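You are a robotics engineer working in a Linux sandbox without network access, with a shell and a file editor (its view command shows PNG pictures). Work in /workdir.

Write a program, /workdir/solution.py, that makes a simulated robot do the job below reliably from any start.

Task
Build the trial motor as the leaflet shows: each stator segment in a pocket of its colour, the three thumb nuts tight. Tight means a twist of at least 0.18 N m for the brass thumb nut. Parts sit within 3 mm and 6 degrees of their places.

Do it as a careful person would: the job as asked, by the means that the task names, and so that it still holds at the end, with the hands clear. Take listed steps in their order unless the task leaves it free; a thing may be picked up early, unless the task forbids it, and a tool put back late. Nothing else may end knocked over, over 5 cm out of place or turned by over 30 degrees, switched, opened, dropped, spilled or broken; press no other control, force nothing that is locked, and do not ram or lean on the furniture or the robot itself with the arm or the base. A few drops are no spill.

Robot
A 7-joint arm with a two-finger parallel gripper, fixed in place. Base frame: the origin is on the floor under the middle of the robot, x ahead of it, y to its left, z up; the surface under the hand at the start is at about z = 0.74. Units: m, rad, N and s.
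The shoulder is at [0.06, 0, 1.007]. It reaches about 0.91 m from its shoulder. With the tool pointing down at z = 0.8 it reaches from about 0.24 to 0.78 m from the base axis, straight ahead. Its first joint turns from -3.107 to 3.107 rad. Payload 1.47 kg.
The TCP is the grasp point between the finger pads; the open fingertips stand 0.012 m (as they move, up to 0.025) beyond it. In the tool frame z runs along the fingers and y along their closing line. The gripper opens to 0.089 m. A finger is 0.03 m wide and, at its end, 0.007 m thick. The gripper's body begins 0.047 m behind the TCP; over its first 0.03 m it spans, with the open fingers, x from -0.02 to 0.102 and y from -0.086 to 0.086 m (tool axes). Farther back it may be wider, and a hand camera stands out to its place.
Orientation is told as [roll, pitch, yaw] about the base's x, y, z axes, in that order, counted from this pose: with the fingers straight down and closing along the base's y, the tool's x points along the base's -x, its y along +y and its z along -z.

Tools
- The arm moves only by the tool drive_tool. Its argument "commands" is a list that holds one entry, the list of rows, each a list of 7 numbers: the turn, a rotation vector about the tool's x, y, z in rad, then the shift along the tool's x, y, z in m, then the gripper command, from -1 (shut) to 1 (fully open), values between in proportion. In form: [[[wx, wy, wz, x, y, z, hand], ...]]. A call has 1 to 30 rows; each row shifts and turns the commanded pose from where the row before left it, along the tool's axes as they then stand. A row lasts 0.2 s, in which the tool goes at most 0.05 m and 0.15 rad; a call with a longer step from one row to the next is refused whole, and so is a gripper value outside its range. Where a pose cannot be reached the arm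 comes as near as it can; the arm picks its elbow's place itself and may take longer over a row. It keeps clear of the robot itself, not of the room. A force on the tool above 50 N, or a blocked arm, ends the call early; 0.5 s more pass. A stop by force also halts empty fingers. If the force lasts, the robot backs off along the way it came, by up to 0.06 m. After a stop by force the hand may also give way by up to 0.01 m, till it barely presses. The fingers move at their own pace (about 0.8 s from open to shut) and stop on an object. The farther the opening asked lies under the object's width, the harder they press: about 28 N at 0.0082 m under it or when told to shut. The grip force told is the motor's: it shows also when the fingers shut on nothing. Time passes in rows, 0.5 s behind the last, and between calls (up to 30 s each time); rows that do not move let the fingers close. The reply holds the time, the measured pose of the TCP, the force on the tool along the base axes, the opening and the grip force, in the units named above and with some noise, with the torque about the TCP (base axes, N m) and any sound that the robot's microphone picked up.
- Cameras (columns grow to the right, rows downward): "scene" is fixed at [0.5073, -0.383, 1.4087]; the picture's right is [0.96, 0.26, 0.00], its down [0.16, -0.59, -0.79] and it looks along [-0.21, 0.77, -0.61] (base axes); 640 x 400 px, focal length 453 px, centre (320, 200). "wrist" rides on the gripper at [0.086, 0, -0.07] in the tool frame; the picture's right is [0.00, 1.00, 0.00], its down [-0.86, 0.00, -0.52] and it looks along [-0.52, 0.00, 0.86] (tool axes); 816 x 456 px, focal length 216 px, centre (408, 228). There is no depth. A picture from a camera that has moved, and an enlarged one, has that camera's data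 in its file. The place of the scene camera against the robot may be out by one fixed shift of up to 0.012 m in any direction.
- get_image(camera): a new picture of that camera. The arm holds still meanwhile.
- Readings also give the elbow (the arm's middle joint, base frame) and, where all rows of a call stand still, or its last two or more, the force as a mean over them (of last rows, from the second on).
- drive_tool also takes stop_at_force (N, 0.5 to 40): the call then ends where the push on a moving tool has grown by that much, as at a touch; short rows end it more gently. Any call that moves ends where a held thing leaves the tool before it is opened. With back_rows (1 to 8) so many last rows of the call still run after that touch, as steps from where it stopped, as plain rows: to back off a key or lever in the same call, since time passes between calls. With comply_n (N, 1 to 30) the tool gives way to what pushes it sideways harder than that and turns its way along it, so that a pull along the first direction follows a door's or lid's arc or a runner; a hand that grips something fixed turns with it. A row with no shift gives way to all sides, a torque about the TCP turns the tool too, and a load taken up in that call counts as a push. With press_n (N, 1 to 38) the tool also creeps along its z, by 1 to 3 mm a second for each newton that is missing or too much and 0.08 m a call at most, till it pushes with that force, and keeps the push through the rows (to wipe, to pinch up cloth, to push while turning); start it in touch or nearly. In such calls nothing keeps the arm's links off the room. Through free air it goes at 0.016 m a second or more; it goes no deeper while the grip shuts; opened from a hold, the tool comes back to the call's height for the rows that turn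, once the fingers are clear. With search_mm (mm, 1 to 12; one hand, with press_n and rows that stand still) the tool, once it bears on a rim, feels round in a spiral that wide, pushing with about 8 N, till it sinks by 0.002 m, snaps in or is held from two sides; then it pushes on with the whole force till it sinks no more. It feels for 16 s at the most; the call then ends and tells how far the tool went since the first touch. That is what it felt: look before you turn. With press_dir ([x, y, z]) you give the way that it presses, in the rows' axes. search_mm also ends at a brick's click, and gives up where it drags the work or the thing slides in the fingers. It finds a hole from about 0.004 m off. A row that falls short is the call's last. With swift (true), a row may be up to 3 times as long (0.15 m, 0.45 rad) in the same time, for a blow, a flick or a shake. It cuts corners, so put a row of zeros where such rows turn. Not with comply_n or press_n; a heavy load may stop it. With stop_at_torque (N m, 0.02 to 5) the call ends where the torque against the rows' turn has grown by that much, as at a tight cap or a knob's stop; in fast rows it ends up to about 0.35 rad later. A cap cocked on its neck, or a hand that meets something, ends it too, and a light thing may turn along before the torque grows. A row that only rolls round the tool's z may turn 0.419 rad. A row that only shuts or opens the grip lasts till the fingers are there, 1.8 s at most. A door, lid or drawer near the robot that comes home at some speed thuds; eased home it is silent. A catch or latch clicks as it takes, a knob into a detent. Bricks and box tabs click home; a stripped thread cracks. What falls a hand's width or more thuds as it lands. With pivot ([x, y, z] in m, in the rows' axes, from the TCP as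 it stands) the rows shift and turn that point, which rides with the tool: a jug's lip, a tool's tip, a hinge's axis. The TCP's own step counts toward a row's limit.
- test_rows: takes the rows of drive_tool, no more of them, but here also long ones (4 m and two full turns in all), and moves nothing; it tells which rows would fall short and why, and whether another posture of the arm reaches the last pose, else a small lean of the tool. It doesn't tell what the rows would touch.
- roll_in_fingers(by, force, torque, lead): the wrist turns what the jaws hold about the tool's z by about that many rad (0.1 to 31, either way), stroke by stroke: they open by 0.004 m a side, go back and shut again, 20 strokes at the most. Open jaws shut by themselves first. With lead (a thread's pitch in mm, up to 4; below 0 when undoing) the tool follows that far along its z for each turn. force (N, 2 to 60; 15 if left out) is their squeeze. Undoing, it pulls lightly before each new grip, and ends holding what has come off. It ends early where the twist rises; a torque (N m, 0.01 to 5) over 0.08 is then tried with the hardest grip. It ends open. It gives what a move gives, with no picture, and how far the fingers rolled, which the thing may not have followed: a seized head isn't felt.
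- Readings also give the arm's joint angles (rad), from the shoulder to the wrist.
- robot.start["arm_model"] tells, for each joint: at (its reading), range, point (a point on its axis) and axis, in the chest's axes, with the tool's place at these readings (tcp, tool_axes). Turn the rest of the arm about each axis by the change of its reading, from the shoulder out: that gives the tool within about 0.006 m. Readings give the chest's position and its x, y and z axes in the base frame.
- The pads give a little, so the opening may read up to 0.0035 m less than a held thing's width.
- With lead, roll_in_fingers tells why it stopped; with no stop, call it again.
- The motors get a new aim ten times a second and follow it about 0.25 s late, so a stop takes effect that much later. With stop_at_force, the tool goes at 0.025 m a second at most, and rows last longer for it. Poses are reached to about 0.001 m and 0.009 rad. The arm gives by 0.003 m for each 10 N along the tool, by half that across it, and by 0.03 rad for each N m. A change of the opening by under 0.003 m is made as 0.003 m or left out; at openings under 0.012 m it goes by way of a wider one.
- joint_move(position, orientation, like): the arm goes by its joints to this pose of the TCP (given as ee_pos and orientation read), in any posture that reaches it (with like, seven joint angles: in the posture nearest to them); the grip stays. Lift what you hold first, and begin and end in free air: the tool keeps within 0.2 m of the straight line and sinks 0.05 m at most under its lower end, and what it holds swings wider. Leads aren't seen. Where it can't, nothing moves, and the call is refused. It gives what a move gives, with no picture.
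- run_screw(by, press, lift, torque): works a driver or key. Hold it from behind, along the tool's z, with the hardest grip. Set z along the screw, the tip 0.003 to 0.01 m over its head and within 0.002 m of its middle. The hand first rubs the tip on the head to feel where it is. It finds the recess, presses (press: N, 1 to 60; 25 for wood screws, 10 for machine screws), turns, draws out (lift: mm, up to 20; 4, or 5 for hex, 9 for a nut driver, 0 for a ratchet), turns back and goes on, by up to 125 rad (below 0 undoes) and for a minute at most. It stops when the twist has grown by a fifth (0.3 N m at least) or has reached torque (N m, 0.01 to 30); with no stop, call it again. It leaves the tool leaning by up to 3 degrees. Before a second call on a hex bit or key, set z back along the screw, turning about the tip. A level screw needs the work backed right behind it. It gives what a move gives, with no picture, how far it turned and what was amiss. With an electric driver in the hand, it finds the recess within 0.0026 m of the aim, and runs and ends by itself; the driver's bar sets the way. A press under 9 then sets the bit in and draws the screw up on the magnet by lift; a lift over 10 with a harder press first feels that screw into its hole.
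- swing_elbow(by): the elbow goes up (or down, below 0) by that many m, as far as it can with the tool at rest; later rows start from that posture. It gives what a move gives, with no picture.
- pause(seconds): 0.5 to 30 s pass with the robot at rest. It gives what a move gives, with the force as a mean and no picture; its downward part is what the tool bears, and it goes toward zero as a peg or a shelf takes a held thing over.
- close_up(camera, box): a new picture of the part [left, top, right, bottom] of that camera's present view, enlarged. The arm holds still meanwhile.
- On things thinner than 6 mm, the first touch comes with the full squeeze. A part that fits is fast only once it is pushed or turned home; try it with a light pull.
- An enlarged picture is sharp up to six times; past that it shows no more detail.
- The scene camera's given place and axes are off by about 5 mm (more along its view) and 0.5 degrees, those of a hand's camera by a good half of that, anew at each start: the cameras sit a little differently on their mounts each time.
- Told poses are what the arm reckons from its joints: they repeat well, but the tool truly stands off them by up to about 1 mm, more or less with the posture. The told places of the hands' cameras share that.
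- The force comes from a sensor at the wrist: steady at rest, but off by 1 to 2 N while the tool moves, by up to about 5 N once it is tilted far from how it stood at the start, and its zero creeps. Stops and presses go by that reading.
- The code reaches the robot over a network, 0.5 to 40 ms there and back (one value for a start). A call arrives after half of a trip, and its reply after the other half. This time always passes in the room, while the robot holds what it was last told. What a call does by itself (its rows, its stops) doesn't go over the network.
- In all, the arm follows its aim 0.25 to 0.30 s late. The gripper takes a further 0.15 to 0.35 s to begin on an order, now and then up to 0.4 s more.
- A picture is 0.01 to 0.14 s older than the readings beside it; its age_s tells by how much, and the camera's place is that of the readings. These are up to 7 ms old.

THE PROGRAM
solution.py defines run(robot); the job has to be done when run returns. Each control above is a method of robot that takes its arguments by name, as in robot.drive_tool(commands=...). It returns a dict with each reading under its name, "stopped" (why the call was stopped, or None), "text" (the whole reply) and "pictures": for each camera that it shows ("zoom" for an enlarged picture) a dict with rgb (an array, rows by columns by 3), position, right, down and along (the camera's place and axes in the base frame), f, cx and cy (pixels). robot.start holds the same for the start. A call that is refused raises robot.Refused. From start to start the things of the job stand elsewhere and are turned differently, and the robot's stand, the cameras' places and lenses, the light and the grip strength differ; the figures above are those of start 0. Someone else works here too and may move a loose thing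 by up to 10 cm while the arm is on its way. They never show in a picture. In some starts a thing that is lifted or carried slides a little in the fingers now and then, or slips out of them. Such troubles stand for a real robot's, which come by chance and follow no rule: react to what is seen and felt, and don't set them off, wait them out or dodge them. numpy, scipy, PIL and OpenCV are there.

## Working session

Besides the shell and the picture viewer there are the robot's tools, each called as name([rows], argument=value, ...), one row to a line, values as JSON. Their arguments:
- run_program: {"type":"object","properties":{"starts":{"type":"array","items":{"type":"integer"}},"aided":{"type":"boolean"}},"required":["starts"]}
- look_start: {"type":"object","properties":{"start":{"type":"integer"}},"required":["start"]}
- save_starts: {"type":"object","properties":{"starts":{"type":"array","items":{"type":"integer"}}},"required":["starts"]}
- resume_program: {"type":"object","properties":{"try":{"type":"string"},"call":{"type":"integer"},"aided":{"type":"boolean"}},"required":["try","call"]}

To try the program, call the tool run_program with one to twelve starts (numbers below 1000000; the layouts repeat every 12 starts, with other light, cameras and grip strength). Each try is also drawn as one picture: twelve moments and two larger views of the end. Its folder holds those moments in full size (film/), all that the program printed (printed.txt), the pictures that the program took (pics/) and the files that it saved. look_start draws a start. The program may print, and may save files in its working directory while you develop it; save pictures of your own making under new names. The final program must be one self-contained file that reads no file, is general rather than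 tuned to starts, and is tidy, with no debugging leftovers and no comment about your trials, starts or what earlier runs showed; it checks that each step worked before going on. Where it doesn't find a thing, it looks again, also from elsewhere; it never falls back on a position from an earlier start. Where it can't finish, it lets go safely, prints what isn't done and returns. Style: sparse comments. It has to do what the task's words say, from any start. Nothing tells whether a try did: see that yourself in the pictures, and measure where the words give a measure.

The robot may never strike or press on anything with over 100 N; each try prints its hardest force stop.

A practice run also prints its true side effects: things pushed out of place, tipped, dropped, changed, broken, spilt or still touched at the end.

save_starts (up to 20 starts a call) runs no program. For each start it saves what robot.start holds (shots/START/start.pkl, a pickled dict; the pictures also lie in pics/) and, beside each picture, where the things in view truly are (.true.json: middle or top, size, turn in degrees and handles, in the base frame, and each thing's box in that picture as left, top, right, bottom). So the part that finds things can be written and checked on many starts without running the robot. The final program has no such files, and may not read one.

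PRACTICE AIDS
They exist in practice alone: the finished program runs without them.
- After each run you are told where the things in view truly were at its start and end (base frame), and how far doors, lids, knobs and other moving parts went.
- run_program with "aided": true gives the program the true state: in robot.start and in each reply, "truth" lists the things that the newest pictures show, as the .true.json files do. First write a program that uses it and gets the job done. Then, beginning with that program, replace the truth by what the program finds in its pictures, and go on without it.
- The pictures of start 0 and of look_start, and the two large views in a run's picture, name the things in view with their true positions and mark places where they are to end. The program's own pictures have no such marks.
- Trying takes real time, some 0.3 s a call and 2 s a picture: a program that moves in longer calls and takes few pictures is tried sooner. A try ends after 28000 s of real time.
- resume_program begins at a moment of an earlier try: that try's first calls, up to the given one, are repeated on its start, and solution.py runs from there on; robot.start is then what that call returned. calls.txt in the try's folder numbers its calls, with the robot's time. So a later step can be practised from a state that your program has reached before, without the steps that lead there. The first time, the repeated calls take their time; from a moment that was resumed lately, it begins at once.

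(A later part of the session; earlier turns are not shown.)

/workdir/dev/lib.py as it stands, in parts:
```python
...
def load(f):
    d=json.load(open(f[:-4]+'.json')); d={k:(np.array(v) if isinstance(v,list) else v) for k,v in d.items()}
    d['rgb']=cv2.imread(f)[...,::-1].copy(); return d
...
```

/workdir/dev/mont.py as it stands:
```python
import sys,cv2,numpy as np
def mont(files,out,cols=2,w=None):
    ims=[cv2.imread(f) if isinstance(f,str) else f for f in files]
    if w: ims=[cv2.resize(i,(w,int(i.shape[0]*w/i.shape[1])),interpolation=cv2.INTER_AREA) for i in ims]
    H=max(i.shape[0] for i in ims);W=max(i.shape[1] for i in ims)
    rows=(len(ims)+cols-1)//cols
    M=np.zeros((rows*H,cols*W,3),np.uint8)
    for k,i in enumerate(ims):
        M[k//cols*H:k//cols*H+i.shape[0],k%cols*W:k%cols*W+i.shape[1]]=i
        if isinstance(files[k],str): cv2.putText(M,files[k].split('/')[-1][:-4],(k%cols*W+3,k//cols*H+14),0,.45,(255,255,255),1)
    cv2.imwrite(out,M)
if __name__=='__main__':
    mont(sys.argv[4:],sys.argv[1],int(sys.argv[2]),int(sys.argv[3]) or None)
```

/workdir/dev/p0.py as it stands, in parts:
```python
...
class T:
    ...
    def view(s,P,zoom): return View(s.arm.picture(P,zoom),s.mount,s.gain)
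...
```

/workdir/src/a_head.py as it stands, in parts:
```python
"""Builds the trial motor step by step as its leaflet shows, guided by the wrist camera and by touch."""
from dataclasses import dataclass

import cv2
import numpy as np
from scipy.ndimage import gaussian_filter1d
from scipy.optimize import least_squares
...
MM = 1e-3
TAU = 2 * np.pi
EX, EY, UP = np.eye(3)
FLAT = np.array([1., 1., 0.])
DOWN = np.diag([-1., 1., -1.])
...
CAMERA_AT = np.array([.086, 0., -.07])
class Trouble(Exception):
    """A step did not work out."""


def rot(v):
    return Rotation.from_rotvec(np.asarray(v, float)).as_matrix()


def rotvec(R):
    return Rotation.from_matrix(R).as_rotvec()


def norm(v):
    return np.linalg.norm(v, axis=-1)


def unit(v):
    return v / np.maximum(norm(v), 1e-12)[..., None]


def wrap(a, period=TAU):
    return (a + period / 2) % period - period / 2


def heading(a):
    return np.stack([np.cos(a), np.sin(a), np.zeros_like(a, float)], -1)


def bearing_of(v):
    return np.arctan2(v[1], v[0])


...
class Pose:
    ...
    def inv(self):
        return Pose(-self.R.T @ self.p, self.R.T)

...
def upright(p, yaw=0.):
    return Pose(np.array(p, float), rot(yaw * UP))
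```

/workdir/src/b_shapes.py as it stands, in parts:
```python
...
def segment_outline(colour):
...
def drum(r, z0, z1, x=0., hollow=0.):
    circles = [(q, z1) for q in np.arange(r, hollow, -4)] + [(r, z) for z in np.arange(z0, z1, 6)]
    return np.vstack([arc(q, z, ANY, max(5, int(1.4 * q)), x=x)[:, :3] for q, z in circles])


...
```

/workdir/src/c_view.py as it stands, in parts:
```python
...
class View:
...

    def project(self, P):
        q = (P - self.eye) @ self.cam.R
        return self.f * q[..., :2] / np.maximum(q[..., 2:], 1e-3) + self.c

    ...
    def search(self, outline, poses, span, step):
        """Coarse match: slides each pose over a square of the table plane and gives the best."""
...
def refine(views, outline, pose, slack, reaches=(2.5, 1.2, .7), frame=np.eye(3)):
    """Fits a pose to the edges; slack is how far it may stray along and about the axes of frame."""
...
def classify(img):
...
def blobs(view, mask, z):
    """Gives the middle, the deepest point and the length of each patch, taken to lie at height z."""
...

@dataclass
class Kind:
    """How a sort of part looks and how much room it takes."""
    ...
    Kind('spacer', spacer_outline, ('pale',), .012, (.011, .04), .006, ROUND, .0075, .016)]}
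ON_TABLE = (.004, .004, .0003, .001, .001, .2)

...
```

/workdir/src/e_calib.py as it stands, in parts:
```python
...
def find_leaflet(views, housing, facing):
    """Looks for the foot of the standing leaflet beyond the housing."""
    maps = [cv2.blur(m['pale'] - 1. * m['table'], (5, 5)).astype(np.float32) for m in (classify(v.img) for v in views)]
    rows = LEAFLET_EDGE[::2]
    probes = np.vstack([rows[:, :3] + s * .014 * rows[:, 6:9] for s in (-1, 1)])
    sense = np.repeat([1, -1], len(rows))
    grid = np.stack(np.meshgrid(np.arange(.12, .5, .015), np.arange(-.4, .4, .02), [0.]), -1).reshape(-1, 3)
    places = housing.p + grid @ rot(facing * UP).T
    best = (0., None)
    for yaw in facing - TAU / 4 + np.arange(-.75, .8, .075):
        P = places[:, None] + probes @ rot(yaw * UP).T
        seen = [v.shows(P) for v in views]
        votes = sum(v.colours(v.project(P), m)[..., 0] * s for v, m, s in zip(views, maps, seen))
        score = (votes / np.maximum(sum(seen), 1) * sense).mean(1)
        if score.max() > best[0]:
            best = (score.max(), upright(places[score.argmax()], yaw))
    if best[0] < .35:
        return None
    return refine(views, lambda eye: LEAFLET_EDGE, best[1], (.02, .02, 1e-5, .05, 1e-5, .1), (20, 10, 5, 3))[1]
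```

```bash
cd /workdir; cat dev/p1.py; cat runs/016_start0/printed.txt | cut -c1-200 | tail -60; ls runs/016_start0; tail -5 runs/016_start0/calls.txt
```

```text
def run(robot):
    t=T(robot,CAL0); a=t.arm; H=t.H; S=H.yaw+TAU/6
    g=Pose(np.r_[(H.p+.067*heading(S))[:2],.8725],hand(a.azimuth(H.p)))
    a.move(g); t.settle(g)
    for i in range(2):
        r=robot.roll_in_fingers(by=12,force=15,lead=1.,torque=.28); a.read(r); a.aim=a.pose; t.log('roll'); print({k:v for k,v in r.items() if k not in ('text','pictures','joint angles','elbow') and 'chest' not in k}); print(r['text'].split('chest axes')[1][50:])
    a.move(a.aim+.06*UP); a.grip(.02)
    g=Pose(H.p*FLAT+UP*(.866+tip(.02)),hand(a.azimuth(H.p)+.3)); t.go(g+.025*UP,.92); t.settle(g+.025*UP)
    a.move(g+-.01*UP,stop_at_force=4); t.log('touch')
    for i in range(22):
        step=min(.0025,(47-a.force[2])*.0003)
        side=(H.p-a.pose.p)*FLAT*.5+a.force*FLAT/4000
        a.move(a.aim+(side-step*UP)); print(i,'top %.1f'%((a.pose.p[2]-tip(a.width))*1e3),(a.pose.p-H.p)[:2]*1e3,(a.aim.p-a.pose.p)*1e3,a.force,a.width,np.degrees(a.pose.tilt).round(1),a.reply['stopped'],a.reply.get('sound'))
    a.move(g+.03*UP); a.follow([a.aim]); a.picture(H.p+.11*UP,2.5)
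roll t811 [336.1 509.6 872. ] F [-0.2 -0.1 -0.1] w39.6 g0 q3 0.28 the twist at the wrist rose to the torque asked for 
{'stopped': 'the twist at the wrist rose to the torque asked for', 't': 811.3, 'ee_pos': [0.3361, 0.5096, 0.872], 'orientation': [0.002, 0.005, -2.534], 'wrist_force': [-0.2, -0.1, -0.1], 'mean force'
0]]
fingers rolled: 2.845
strokes: 4
stopped: the twist at the wrist rose to the torque asked for
roll t823 [336.2 509.7 871.9] F [ 0.1  0.  -0.2] w38.8 g0 q3 0.26 the twist at the wrist rose to the torque asked for 
{'stopped': 'the twist at the wrist rose to the torque asked for', 't': 823.4, 'ee_pos': [0.3362, 0.5097, 0.8719], 'orientation': [0.002, 0.005, -2.663], 'wrist_force': [0.1, 0.0, -0.2], 'mean force':
0]]
fingers rolled: 0.017
strokes: 2
stopped: the twist at the wrist rose to the torque asked for
touch t830 [308.3 449.2 891.5] F [-0.4  0.   1.1] w19.6 g0 q3 0.39 stopped in row 2: the force on the tool changed by as much a 
0 top 866.1 [0.8 0.1] [-0.4 -0.1 -2.4] [ 0.5 -0.1  3.1] 0.02 0.3 None None
1 top 866.1 [0.7 0.5] [-0.5 -0.5 -4.9] [ 0.9 -0.8  7.8] 0.02 0.5 None None
2 top 866.1 [0.7 0.5] [-0.7 -0.9 -7.4] [ 0.3 -1.3 10.6] 0.02 0.6 None None
3 top 866.0 [1.  1.2] [-1.2 -2.2 -9.8] [-0.8 -2.2 15.6] 0.02 0.6 None None
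4 top 866.0 [0.7 0.5] [ -1.6  -2.6 -12.3] [-0.6 -1.9 18.3] 0.02 0.8 None None
5 top 866.0 [0.5 0.4] [ -1.9  -3.2 -14.7] [-0.6 -2.6 22.3] 0.0204 1.1 None None
6 top 864.9 [0.3 0.4] [ -2.1  -4.  -16.1] [-0.6 -3.1 23.6] 0.0204 1.1 None None
7 top 863.2 [0.3 0. ] [ -2.4  -4.7 -16.9] [ 0.3 -0.8 23.4] 0.0204 1.3 None None
8 top 860.8 [0.1 0. ] [ -2.2  -4.9 -17. ] [ 0.5 -0.6 23.9] 0.0204 1.3 None None
9 top 860.7 [0.1 0.1] [ -2.1  -5.2 -19.4] [-0.1 -2.3 27.7] 0.0208 1.4 None None
10 top 860.5 [-0.   0.1] [ -2.1  -5.8 -21.7] [-1.5 -2.4 32.4] 0.0208 1.4 None None
11 top 859.7 [-0.4  0.4] [ -2.   -6.7 -23.4] [-2.4 -3.  35.3] 0.0232 1.3 None None
12 top 858.9 [-0.6  0.2] [ -2.2  -7.5 -24.8] [-2.7 -1.7 36.6] 0.0312 1.6 None None
13 top 860.2 [-0.9  0.4] [ -2.3  -8.2 -28.9] [-4.1 -2.9 43.7] 0.0159 1.6 None None
14 top 860.5 [-0.5  0.6] [0. 0. 0.] [-0.5 -1.6  5.7] 0.012 1.5 stopped in row 1: the held thing left the tool; the commanded pose is now the measured one None
15 top 860.6 [0.5 0.5] [0. 0. 0.] [ 0.7 -0.2  1.7] 0.0204 1.7 stopped in row 1: the held thing left the tool; the commanded pose is now the measured one None
16 top 860.7 [0.6 0.5] [-0.2 -0.3 -2.6] [-0.5 -1.9  5.5] 0.0204 1.7 None None
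17 top 860.3 [-0.2  0.6] [ 0.2 -1.2 -4.7] [-1.2 -2.4  8.6] 0.0208 1.8 None None
18 top 860.3 [-0.3  0.5] [ 0.1 -2.  -7.2] [-0.9 -1.4 12.7] 0.0208 2.0 None None
19 top 860.2 [-0.7  0.7] [ 0.5 -2.8 -9.6] [-2.8 -2.  16. ] 0.0204 1.8 None None
20 top 860.0 [-1.2  0.7] [  0.7  -3.7 -11.9] [-3.1 -3.1 21.1] 0.0204 2.1 None None
21 top 860.0 [-1.2  0.6] [  0.5  -4.7 -14.4] [-4. -3. 24.] 0.0208 2.2 None None
calls.txt
film
film.png
pics
printed.txt
solution.py
479 851.2 s drive_tool
480 852.0 s drive_tool
481 852.9 s drive_tool
482 853.7 s drive_tool
483 853.7 s close_up
```

```bash
cd /workdir; python3 - <<'E'
import json,glob,numpy as np
for s in range(12):
    th={}
    for f in glob.glob(f'shots/{s}/pics/*.true.json'):
        for t in json.load(open(f))['things']: th[(t['name'],tuple(t['centre']))]=t
    out=[]
    for t in th.values():
        c=t['centre']; r=np.hypot(c[0]-.06,c[1]); az=np.degrees(np.arctan2(c[1],c[0]-.06))
        if r>.70 or r<.33 or t['tilt']>3 or 'housing' in t['name'] or 'ring' in t['name'].split() or 'shield' in t['name']:
            out.append('%s r%.0f a%.0f%s'%(t['name'].split()[-1][:4] if 'segm' not in t['name'] else t['name'][:3],r*100,az,' y%.0f t%.0f'%(t['yaw'],t['tilt']) if t['tilt']>3 else ''))
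    print(s,len(th),'; '.join(out))
E
ls shots/5/pics; python3 dev/mont.py v/a.png 3 640 shots/{4,5,6,7,9,11}/pics/000_scene.png
```

```text
0 16 hous r51 a61; yel r72 a78; yel r70 a66; ring r38 a44; shie r59 a41
1 16 hous r50 a18; blu r80 a47; blu r74 a36; roto r77 a-12; ring r34 a10; shie r52 a-2
2 16 hous r49 a12; blu r75 a42; blu r75 a27; ring r39 a-31; shie r53 a-15; spac r27 a7
3 16 hous r50 a56; blu r73 a79; bear r32 a59; ring r44 a29; shie r59 a35
4 16 hous r55 a39; red r72 a41; roto r88 a22; ring r50 a15; shie r70 a22
5 16 hous r59 a49; yel r71 a81; blu r86 a67; blu r76 a57; yel r77 a70; roto r82 a14 y-125 t90; ring r54 a24; shie r74 a29
6 16 hous r55 a55; red r73 a68; blu r70 a57; red r82 a83; yel r75 a75; roto r75 a15 y-119 t90; ring r43 a29; shie r63 a36; spac r75 a28
7 16 hous r54 a49; blu r71 a51; yel r76 a61; ring r46 a27; shie r69 a38
8 16 hous r50 a18; blu r82 a39; yel r71 a39; bear r72 a29; roto r31 a9; ring r42 a-16; shie r58 a-4
9 16 hous r50 a38; ring r42 a11; shie r63 a19
10 16 hous r59 a49; red r73 a76; yel r80 a83; blu r72 a46; yel r72 a58; roto r79 a12; ring r53 a28; shie r70 a34
11 16 hous r54 a49; yel r73 a72; blu r76 a66; blu r71 a59; roto r75 a12; ring r44 a34; shie r64 a33
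000_scene.json
000_scene.png
000_scene.true.json
000_wrist.json
000_wrist.png
000_wrist.true.json
```

View /workdir/v/a.png

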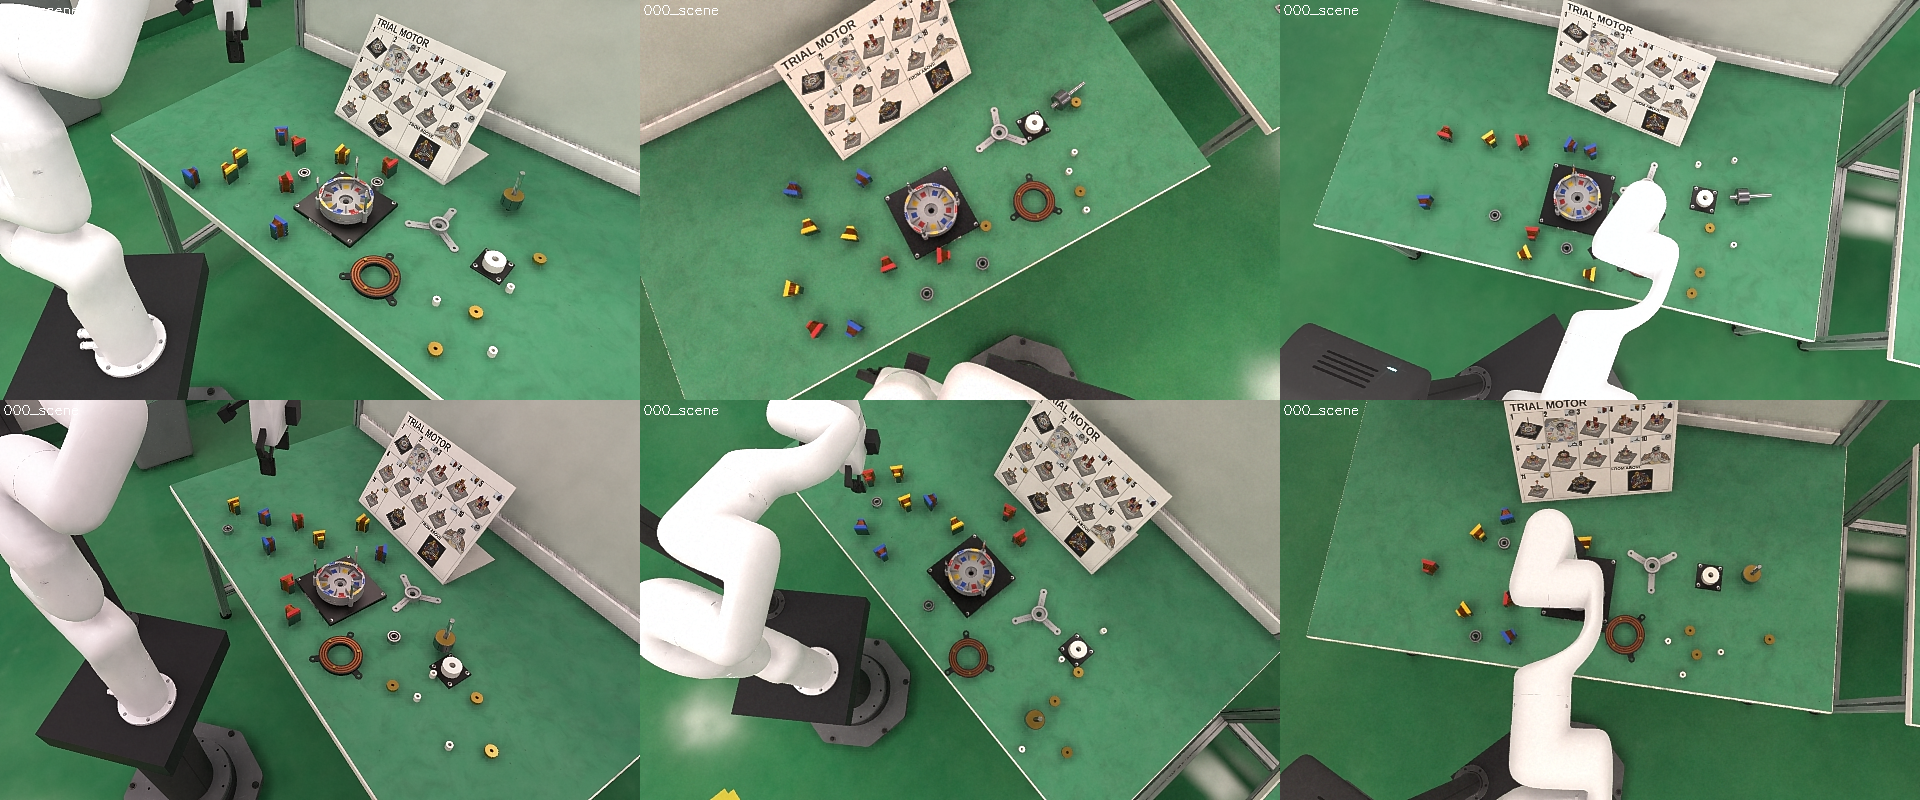

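```bash
cd /workdir; ls -la src; cat dev/t5.py | head -50
```

```text
total 48
drwxr-xr-x  2 agent agent  4096 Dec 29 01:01 .
drwxr-xr-x 10 agent agent  4096 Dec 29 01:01 ..
-rw-r--r--  1 agent agent  1652 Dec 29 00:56 a_head.py
-rw-r--r--  1 agent agent  8873 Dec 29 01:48 b_shapes.py
-rw-r--r--  1 agent agent 10435 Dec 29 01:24 c_view.py
-rw-r--r--  1 agent agent  5478 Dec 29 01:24 d_arm.py
-rw-r--r--  1 agent agent  2508 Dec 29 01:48 e_calib.py
from lib import *
def model(d):
    r1,r2,h,f1,f2,fh,fz,ro,rz=d
    rim=np.vstack([turned(polygon([(r1,-h),(r2,-h),(r2,h),(r1,h)],44,VIVID,100)[:0] if 0 else np.vstack([ln(a,b,44,n) for a,b,n in (((r1,-h),(r2,-h),2),((r2,-h),(r2,h),6),((r2,h),(r1,h),2),((r1,h),(r1,-h),6))]),k*TAU/9) for k in range(9)])
    fl=np.vstack([turned(np.vstack([ln(a,b,fz,4) for a,b in (((f1,-fh),(f2,-fh)),((f2,-fh),(f2,fh)),((f2,fh),(f1,fh)),((f1,fh),(f1,-fh)))]),k*TAU/9) for k in range(9)])
    return np.vstack([rim,fl,arc(ro,rz,LIGHT,120)])
def ln(a,b,z,n):
    a=np.r_[a,z]; b=np.r_[b,z]; return line(a,b,unit(np.cross(b-a,UP)),VIVID,norm(b-a)/n)
def ba(sets):
    d=np.array([57.6,62.6,10,36,50,7,28.3,63.7,43.7]); X=[c[:10].copy() for vs,c in sets]
    for reach in (1.5,1.,.7,.6):
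        M=model(d); data=[]
        for (vs,c),x in zip(sets,X):
            pose=upright(x[6:9],x[9]); dd=[]
            for v in vs:
                v.remount(x[:6])
                def ol(eye):
                    P=M[:,:3]; at=P+(eye-P)*(.044-P[:,2:])/(eye[2]-P[:,2:]); keep=np.ones(len(M),bool)
                    fl=P[:,2]<.04; keep[fl]=((norm(at[:,:2])<.055)&(norm((at-P)[:,:2])<.009))[fl]
                    keep[-120:]=M[-120:,6:9]@unit(eye*FLAT)<-.2
                    return M[keep]
                e=v.edges(ol,pose,reach*MM); idx=[np.argmin(norm(M[:,:3]-p)) for p in e[0]]; dd.append((v,idx,e[1],e[2]))
            data.append(dd)
        def f(y):
            Mm=model(y[:9]); out=[np.array([y[8]-43.8])*30]
            for k,dd in enumerate(data):
                x=y[9+10*k:19+10*k]*1e-3; pose=upright(x[6:9],x[9])
                for v,idx,uv,n in dd:
                    v.remount(x[:6]); out.append(((uv-v.project(pose(Mm[idx,:3])))*n).sum(1))
            return np.concatenate(out)
        s=least_squares(f,np.r_[d,np.concatenate(X)*1e3],loss='cauchy',f_scale=.5); d=s.x[:9]; X=list(s.x[9:].reshape(-1,10)*1e-3)
    print(d,np.median(abs(s.fun)))
    for x in X: print('   ',x*1e3)
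    return X
A=views_of('009_start0'); B=views_of('013_start0')
s0=([A[k] for k in (4,7,9,12,14)]+[B[k] for k in (15,66,68,72,74)],CAL0)
X=ba([s0]); np.save('cal_0.npy',np.r_[X[0],CAL0[10:]])
sets=[]
for s in (13,14,16,20,21):
    c=np.load(f'cal_{s}.npy'); sets.append((list(views_of(f'007_start{s}',c).values())[7:],c))
ba(sets)
```

```bash
cd /workdir; mkdir -p dev/old; cp -r src dev/old/src1
python3 - <<'E'
import re
s=open('src/c_view.py').read()
i=s.index('@dataclass\nclass Kind:'); j=s.index('ON_TABLE =')
tail=s[j:]
open('src/c_view.py','w').write(s[:i].rstrip()+'\n\n\n')
kinds='''# ---------------------------------------------------------------- the sorts of parts

@dataclass
class Pinch:
    """A way to take a part; point is where a straight hand's fingertips stand, low is the height of a leaning one's."""
    yaw: float
    point: np.ndarray
    low: float
    width: float
    cost: float = 0.
    inside: bool = False


def round_pinches(width, tips, low, inside=False):
    return [Pinch(a, tips * UP, low, width, inside=inside) for a in ALL_ROUND]


def segment_pinches():
    out = []
    for degrees, cost in ((0, 0), (70, 1), (110, 1), (90, 3), (15, 2), (165, 2), (55, 3), (125, 3), (35, 4), (145, 4)):
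        x, y = heading(np.radians([degrees, degrees + 90]))
        along, across = SEGMENT_BODY @ x, SEGMENT_BODY @ y
        touch = min((along[abs(across - e) < MM] for e in (across.min(), across.max())), key=np.ptp)
        point = touch.mean() * x + (across.min() + across.max()) / 2 * y + (.026 if cost else .037) * UP
        out += [Pinch(bearing_of(s * x), point, .022, np.ptp(across), cost) for s in (-1, 1)]
    return out


def ring_pinches():
    walls = [a for a in ALL_ROUND if abs(wrap(a, TAU / 3)) > .5]
    return round_pinches(.039, .003, .003, True) + [
        Pinch(a + s * TAU / 4, .0415 * heading(a) + .003 * UP, .003, .023, 1) for a in walls for s in (-1, 1)]


@dataclass
class Looks:
    """What gives a part away in a picture: patches of a colour, their height and length, and the search round them."""
    masks: tuple
    face: float
    lengths: tuple
    span: float
    turns: tuple = (0,)
    good: float = .62


@dataclass
class Kind:
    name: str
    count: int
    outline: object
    body: np.ndarray
    looks: Looks
    pinches: list = ()

    def __post_init__(self):
        self.radius, self.height = norm(self.body[:, :2]).max(), self.body[:, 2].max()


ALL_ROUND = np.arange(24) * TAU / 24
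KINDS = {k.name: k for k in [
    Kind('housing', 1, housing_outline, HOUSING_BODY, Looks(('pale',), .044, (.09, .2), .012, range(0, 40, 4), .5)),
    Kind('ring', 1, ring_outline, RING_BODY, Looks(('copper',), .012, (.06, .11), .004, range(0, 120, 3), .5),
         ring_pinches()),
    Kind('shield', 1, shield_outline, SHIELD_BODY, Looks(('pale',), .016, (.07, .18), .008, range(0, 120, 3), .5),
         round_pinches(.044, .012, .01)),
    Kind('stand', 1, stand_outline, np.vstack([drum(22, 0, 28), drum(50, 6, 10)]), Looks(('pale',), .027, (.035, .08), .014)),
    Kind('rotor', 1, rotor_outline, np.vstack([drum(6, 0, 118), drum(24, 20, 50)]),
         Looks(('yellow',), .05, (.034, .07), .01, good=.55), round_pinches(.012, .085, .078)),
    *[Kind(c, 3, segment_outline(c), SEGMENT_BODY, Looks((c,), .044, (.024, .075), .018, range(0, 360, 10), .55),
           segment_pinches()) for c in PAINT],
    Kind('bearing', 2, bearing_outline, drum(16, 0, 16), Looks(('pale', 'neutral'), .016, (.014, .045), .006),
         round_pinches(.032, .0095, .003)),
    Kind('nut', 3, nut_outline, drum(13.2, 0, 15.6), Looks(('yellow',), .015, (.02, .045), .008, good=.55),
         round_pinches(.026, .007, .004)),
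    Kind('spacer', 3, spacer_outline, drum(7.5, 0, 16), Looks(('pale',), .012, (.011, .04), .006),
         round_pinches(.015, .008, .003))]}
LOOSE = [k for k in KINDS.values() if k.pinches]
ON_TABLE = (.004, .004, .0003, .001, .001, .2)


@dataclass(eq=False)
class Part:
    kind: Kind
    pose: Pose
    score: float = 1.
    slant: float = 0.

    @property
    def points(self):
        return self.pose(self.kind.body)


def match(view, kind, p, span):
    poses = [upright(p, a) for a in np.radians(kind.looks.turns)]
    rough, pose = view.search(kind.outline, poses, span, max(1.5 * MM, span / 8))
    if rough < .2:
        return Part(kind, pose, 0.)
    score, pose = refine([view], kind.outline, pose, ON_TABLE)
    return Part(kind, pose, score, norm(unit(pose.p - view.eye)[:2]))


def detect(view, table, kinds, wanted):
    """Finds the parts of these kinds in one picture, at the places that are wanted."""
    found = []
    for kind in kinds:
        looks, tried = kind.looks, []
        for mask in looks.masks:
            for middle, deepest, length in blobs(view, view.masks[mask], table + looks.face):
                p = (deepest if kind.name in ('housing', 'shield') else middle) * FLAT + table * UP
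                if looks.lengths[0] < length < looks.lengths[1] and wanted(p) and all(norm(p - t) > looks.span / 2 for t in tried):
                    tried.append(p)
                    found.append(match(view, kind, p, looks.span))
    return [f for f in found if f.score > f.kind.looks.good]


'''
open('src/d_kinds.py','w').write(kinds)
s=open('src/c_view.py').read()
s=s.replace('''    def project(self, P):''','''    @cached_property
    def masks(self):
        return classify(self.img)

    def project(self, P):''')
open('src/c_view.py','w').write(s)
s=open('src/a_head.py').read()
s=s.replace('from dataclasses import dataclass\n','from dataclasses import dataclass\nfrom functools import cached_property\n').replace('import gaussian_filter1d','import gaussian_filter1d, maximum_filter1d')
s=s.replace('''    """A step did not work out."""
''','''    """A step did not work out."""


class Slipped(Trouble):
    """The part has left the fingers."""
''')
open('src/a_head.py','w').write(s)
s=open('src/e_calib.py').read()
s=s.replace("for m in (classify(v.img) for v in views)]","for m in (v.masks for v in views)]")
open('src/e_calib.py','w').write(s.rstrip()+'\n\n\n')
E
git init -q . 2>/dev/null; mv src/d_arm.py src/f_arm.py
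cat > src/f_arm.py <<'E'
# ---------------------------------------------------------------- the arm

OPEN = .089
HAND_DOWN = np.diag([1., -1., -1.])
CAMERA_AXES = np.array([[0, 1, 0], [-.856, 0, -.517], [-.517, 0, .856]]).T
TWIST_LIMIT = 2.8
LINK_RADIUS = .055


def hand(yaw, lean=0.):
    """Tool axes with the camera's side along yaw and the fingers leaning that way."""
    return rot(yaw * UP) @ rot(-lean * EY) @ HAND_DOWN


def tip(width):
    """How far the fingertips stand beyond the TCP at this opening."""
    return np.sqrt(.055 ** 2 - (.03547 - (OPEN - width) / 2) ** 2) - .02974


def hand_boxes(width):
    """Boxes in the tool frame that hold the fingers (the first eight), the gripper, the camera and the wrist."""
    w, t = width / 2, tip(width)
    finger = np.array([[(-.015, w, t - .013), (.015, w + .007, t)], [(-.015, w, t - .032), (.015, w + .0135, t - .013)],
                       [(-.015, w, t - .052), (.015, w + .025, t - .032)], [(-.015, w, -.06), (.015, w + .043, t - .052)]])
    body = [[(-.02, -.052, -.08), (.02, .052, -.047)], [(-.042, -.055, -.26), (.042, .055, -.077)],
            [(.02, -.03, -.11), (.103, .03, -.05)], [(-.067, -.03, -.14), (-.02, .03, -.092)]]
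    return np.vstack([finger, np.sort(finger * [1, -1, 1], axis=1), body])


def box_gap(points, boxes):
    """The least distance from the points to the boxes, below zero inside one."""
    near = points[((points > boxes.min((0, 1)) - .03) & (points < boxes.max((0, 1)) + .03)).all(1)]
    d = np.maximum(boxes[:, :1] - near, near - boxes[:, 1:])
    return (norm(np.maximum(d, 0)) + np.minimum(d.max(-1), 0)).min(initial=.03)


def lowest(pose, boxes):
    return pose.p[2] + (boxes * pose.R[2]).min(1).sum(1).min()


def between(a, b, t):
    return Pose(a.p + t * (b.p - a.p), a.R @ rot(t * rotvec(a.R.T @ b.R)))


def apart(a, b):
    return norm(b.p - a.p), norm(rotvec(a.R.T @ b.R))


def straight(a, b, step=.03, turn=.12):
    distance, angle = apart(a, b)
    n = int(max(distance / step, angle / turn)) + 1
    return [between(a, b, (i + 1) / n) for i in range(n)]


class Arm:
    """Keeps track of the commanded pose and turns paths into rows."""

    def __init__(self, robot):
        model = robot.start['arm_model']
        joints = np.array(model['point']) + robot.start['chest position']
        along = np.array(model['tool_axes'][2])
        to_tcp = np.array(model['tcp']) - model['point'][5]
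        self.robot, self.shoulder = robot, joints[1]
        self.span = norm(joints[3] - joints[1]) + norm(joints[5] - joints[3])
        self.length, self.crank = to_tcp @ along, norm(np.cross(to_tcp, along))
        self.lens = robot.start['pictures']['wrist']
        self.asked = OPEN
        self.read(robot.start)
        self.aim = self.pose

    def read(self, reply):
        self.reply = reply
        self.pose = Pose(np.array(reply['ee_pos'], float),
                         Rotation.from_euler('xyz', reply['orientation']).as_matrix() @ DOWN)
        self.width, self.force = reply['gripper_width'], np.array(reply['wrist_force'], float)
        return reply.get('stopped')

    def azimuth(self, p):
        return bearing_of(p - self.shoulder)

    def around(self, azimuth, radius, height):
        return self.shoulder * FLAT + radius * heading(azimuth) + height * UP

    def polar(self, pose):
        """Azimuth, radius, height, lean (two) and the wrist's twist of a pose."""
        az = self.azimuth(pose.p)
        R = rot(-az * UP) @ pose.R
        axis = np.cross(-UP, R[:, 2])
        lean = unit(axis) * np.arctan2(norm(axis), -R[2, 2])
        return np.array([az, norm((pose.p - self.shoulder)[:2]), pose.p[2], *lean[:2],
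                         -bearing_of(rot(-lean) @ R[:, 0])])

    def unpolar(self, c):
        return Pose(self.around(*c[:3]), rot(c[0] * UP) @ rot([c[3], c[4], 0]) @ hand(-c[5]))

    def wrist(self, pose):
        z, out = pose.R[:, 2], heading(self.azimuth(pose.p))
        return pose.p - self.length * z - self.crank * unit(out - (out @ z) * z)

    def links(self, pose):
        """Middles of balls that hold the wrist and the forearm."""
        wrist = self.wrist(pose)
        side, back = heading(self.azimuth(wrist) + TAU / 4), unit(self.shoulder - wrist)
        return wrist + np.array([.03 * side, -.03 * side, .06 * back, .12 * back, .18 * back])

    def spare(self, pose):
        return self.span - norm(self.wrist(pose) - self.shoulder)

    def reaches(self, pose):
        az, r, _, _, _, twist = self.polar(pose)
        return self.spare(pose) > .006 and r > .2 and abs(twist) < TWIST_LIMIT and abs(az) < 1.95

    def drawn_in(self, pose):
        """The pose, nearer to the base if it is out of reach."""
        while self.spare(pose) < .005 and norm((pose.p - self.shoulder)[:2]) > .3:
            pose = pose + -.003 * heading(self.azimuth(pose.p))
        return pose

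    def swing(self, a, b, step=.04, turn=.13):
        """A path round the base that keeps the wrist within its range and starts and ends softly."""
        a, b = self.polar(a), self.polar(b)
        d = b - a
        n = max(norm([d[0] * max(a[1], b[1]), d[1]]) / step, (abs(d[0] - d[5]) + norm(d[3:5])) / turn)
        steps = np.ones(int(n) + 1) if n < 2 else np.r_[.5, np.ones(int(n)), .5]
        return [self.unpolar(a + t * d) for t in np.cumsum(np.r_[0, steps]) / steps.sum()]

    def follow(self, path, **options):
        """Drives through the poses and tells why it stopped early, if it did."""
        grip = float(np.clip(2 * self.asked / OPEN - 1, -1, 1))
        for i in range(0, len(path), 30):
            piece = path[i:i + 30]
            steps = [a.inv() @ b for a, b in zip([self.aim] + piece, piece)]
            rows = [[*map(float, rotvec(s.R)), *map(float, s.p), grip] for s in steps]
            stopped = self.read(self.robot.drive_tool(commands=[rows], **options))
            distance, angle = apart(self.pose, piece[-1])
            if not stopped and norm(self.force) < 8 and (distance > .012 or angle > .08) and 'press_n' not in options:
                stopped = 'the arm fell short'
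            self.aim = self.pose if stopped or 'press_n' in options else piece[-1]
            if stopped:
                return stopped

    def move(self, goal, step=.03, **options):
        return self.follow(straight(self.aim, goal, step), **options)

    def resync(self):
        """In free air the commanded pose is the measured one, up to rounding."""
        distance, angle = apart(self.aim, self.pose)
        if distance > .001 or angle > .007:
            self.aim = self.pose

    def settle(self, goal):
        for _ in range(4):
            if abs(goal.p - self.pose.p).max() < .00062 and abs(rotvec(goal.R @ self.pose.R.T)).max() < .007:
                break
            self.aim = self.pose
            stopped = self.follow(straight(self.aim, goal) + [goal])
            if stopped:
                return stopped
        self.aim = goal

    def grip(self, width):
        self.asked = min(max(width, 0.), OPEN)
        return self.follow([self.aim])

    def picture(self, point, zoom):
        x, y, z = (self.pose.inv()(point) - CAMERA_AT) @ CAMERA_AXES
        half = np.array([self.lens['cx'], self.lens['cy']])
        middle = np.clip(half + self.lens['f'] * np.array([x, y]) / max(z, .01), half / zoom, 2 * half - half / zoom)
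        box = [int(round(v)) for v in (*(middle - half / zoom), *(middle + half / zoom))]
        return self.robot.close_up(camera='wrist', box=box)['pictures']['zoom']


E
ls src; python3 - <<'E'
import pickle
for s in (0,1,2,5,13):
    d=pickle.load(open(f'/workdir/shots/{s}/start.pkl','rb')); w=d['pictures']['wrist']; print(s,w['f'],w['cx'],w['cy'],w['rgb'].shape,d['ee_pos'],d['joint angles'],d['chest position'])
E
```

```text
a_head.py
b_shapes.py
c_view.py
d_kinds.py
e_calib.py
f_arm.py
0 215.6 408.0 228.0 (456, 816, 3) [0.4333, 0.3058, 1.1131] [0.653, 0.028, 0.033, 1.59, -0.002, 1.524, -2.454] [0.0001, -0.0002, 1.0071]
1 215.6 408.0 228.0 (456, 816, 3) [0.4494, -0.1095, 1.0348] [-0.745, -0.278, 0.417, 2.107, 0.115, 1.29, 2.768] [0.0001, -0.0001, 1.007]
2 215.6 408.0 228.0 (456, 816, 3) [0.2948, 0.309, 1.0558] [0.908, -0.309, 0.012, 2.1, 0.003, 1.349, -2.222] [0.0001, 0.0001, 1.0069]
5 215.6 408.0 228.0 (456, 816, 3) [0.0977, 0.3504, 1.0528] [1.457, -0.433, 0.005, 2.213, 0.002, 1.36, -1.681] [0.0002, -0.0, 1.007]Traceback (most recent call last):
  File "<stdin>", line 3, in <module>
FileNotFoundError: [Errno 2] No such file or directory: '/workdir/shots/13/start.pkl'
```

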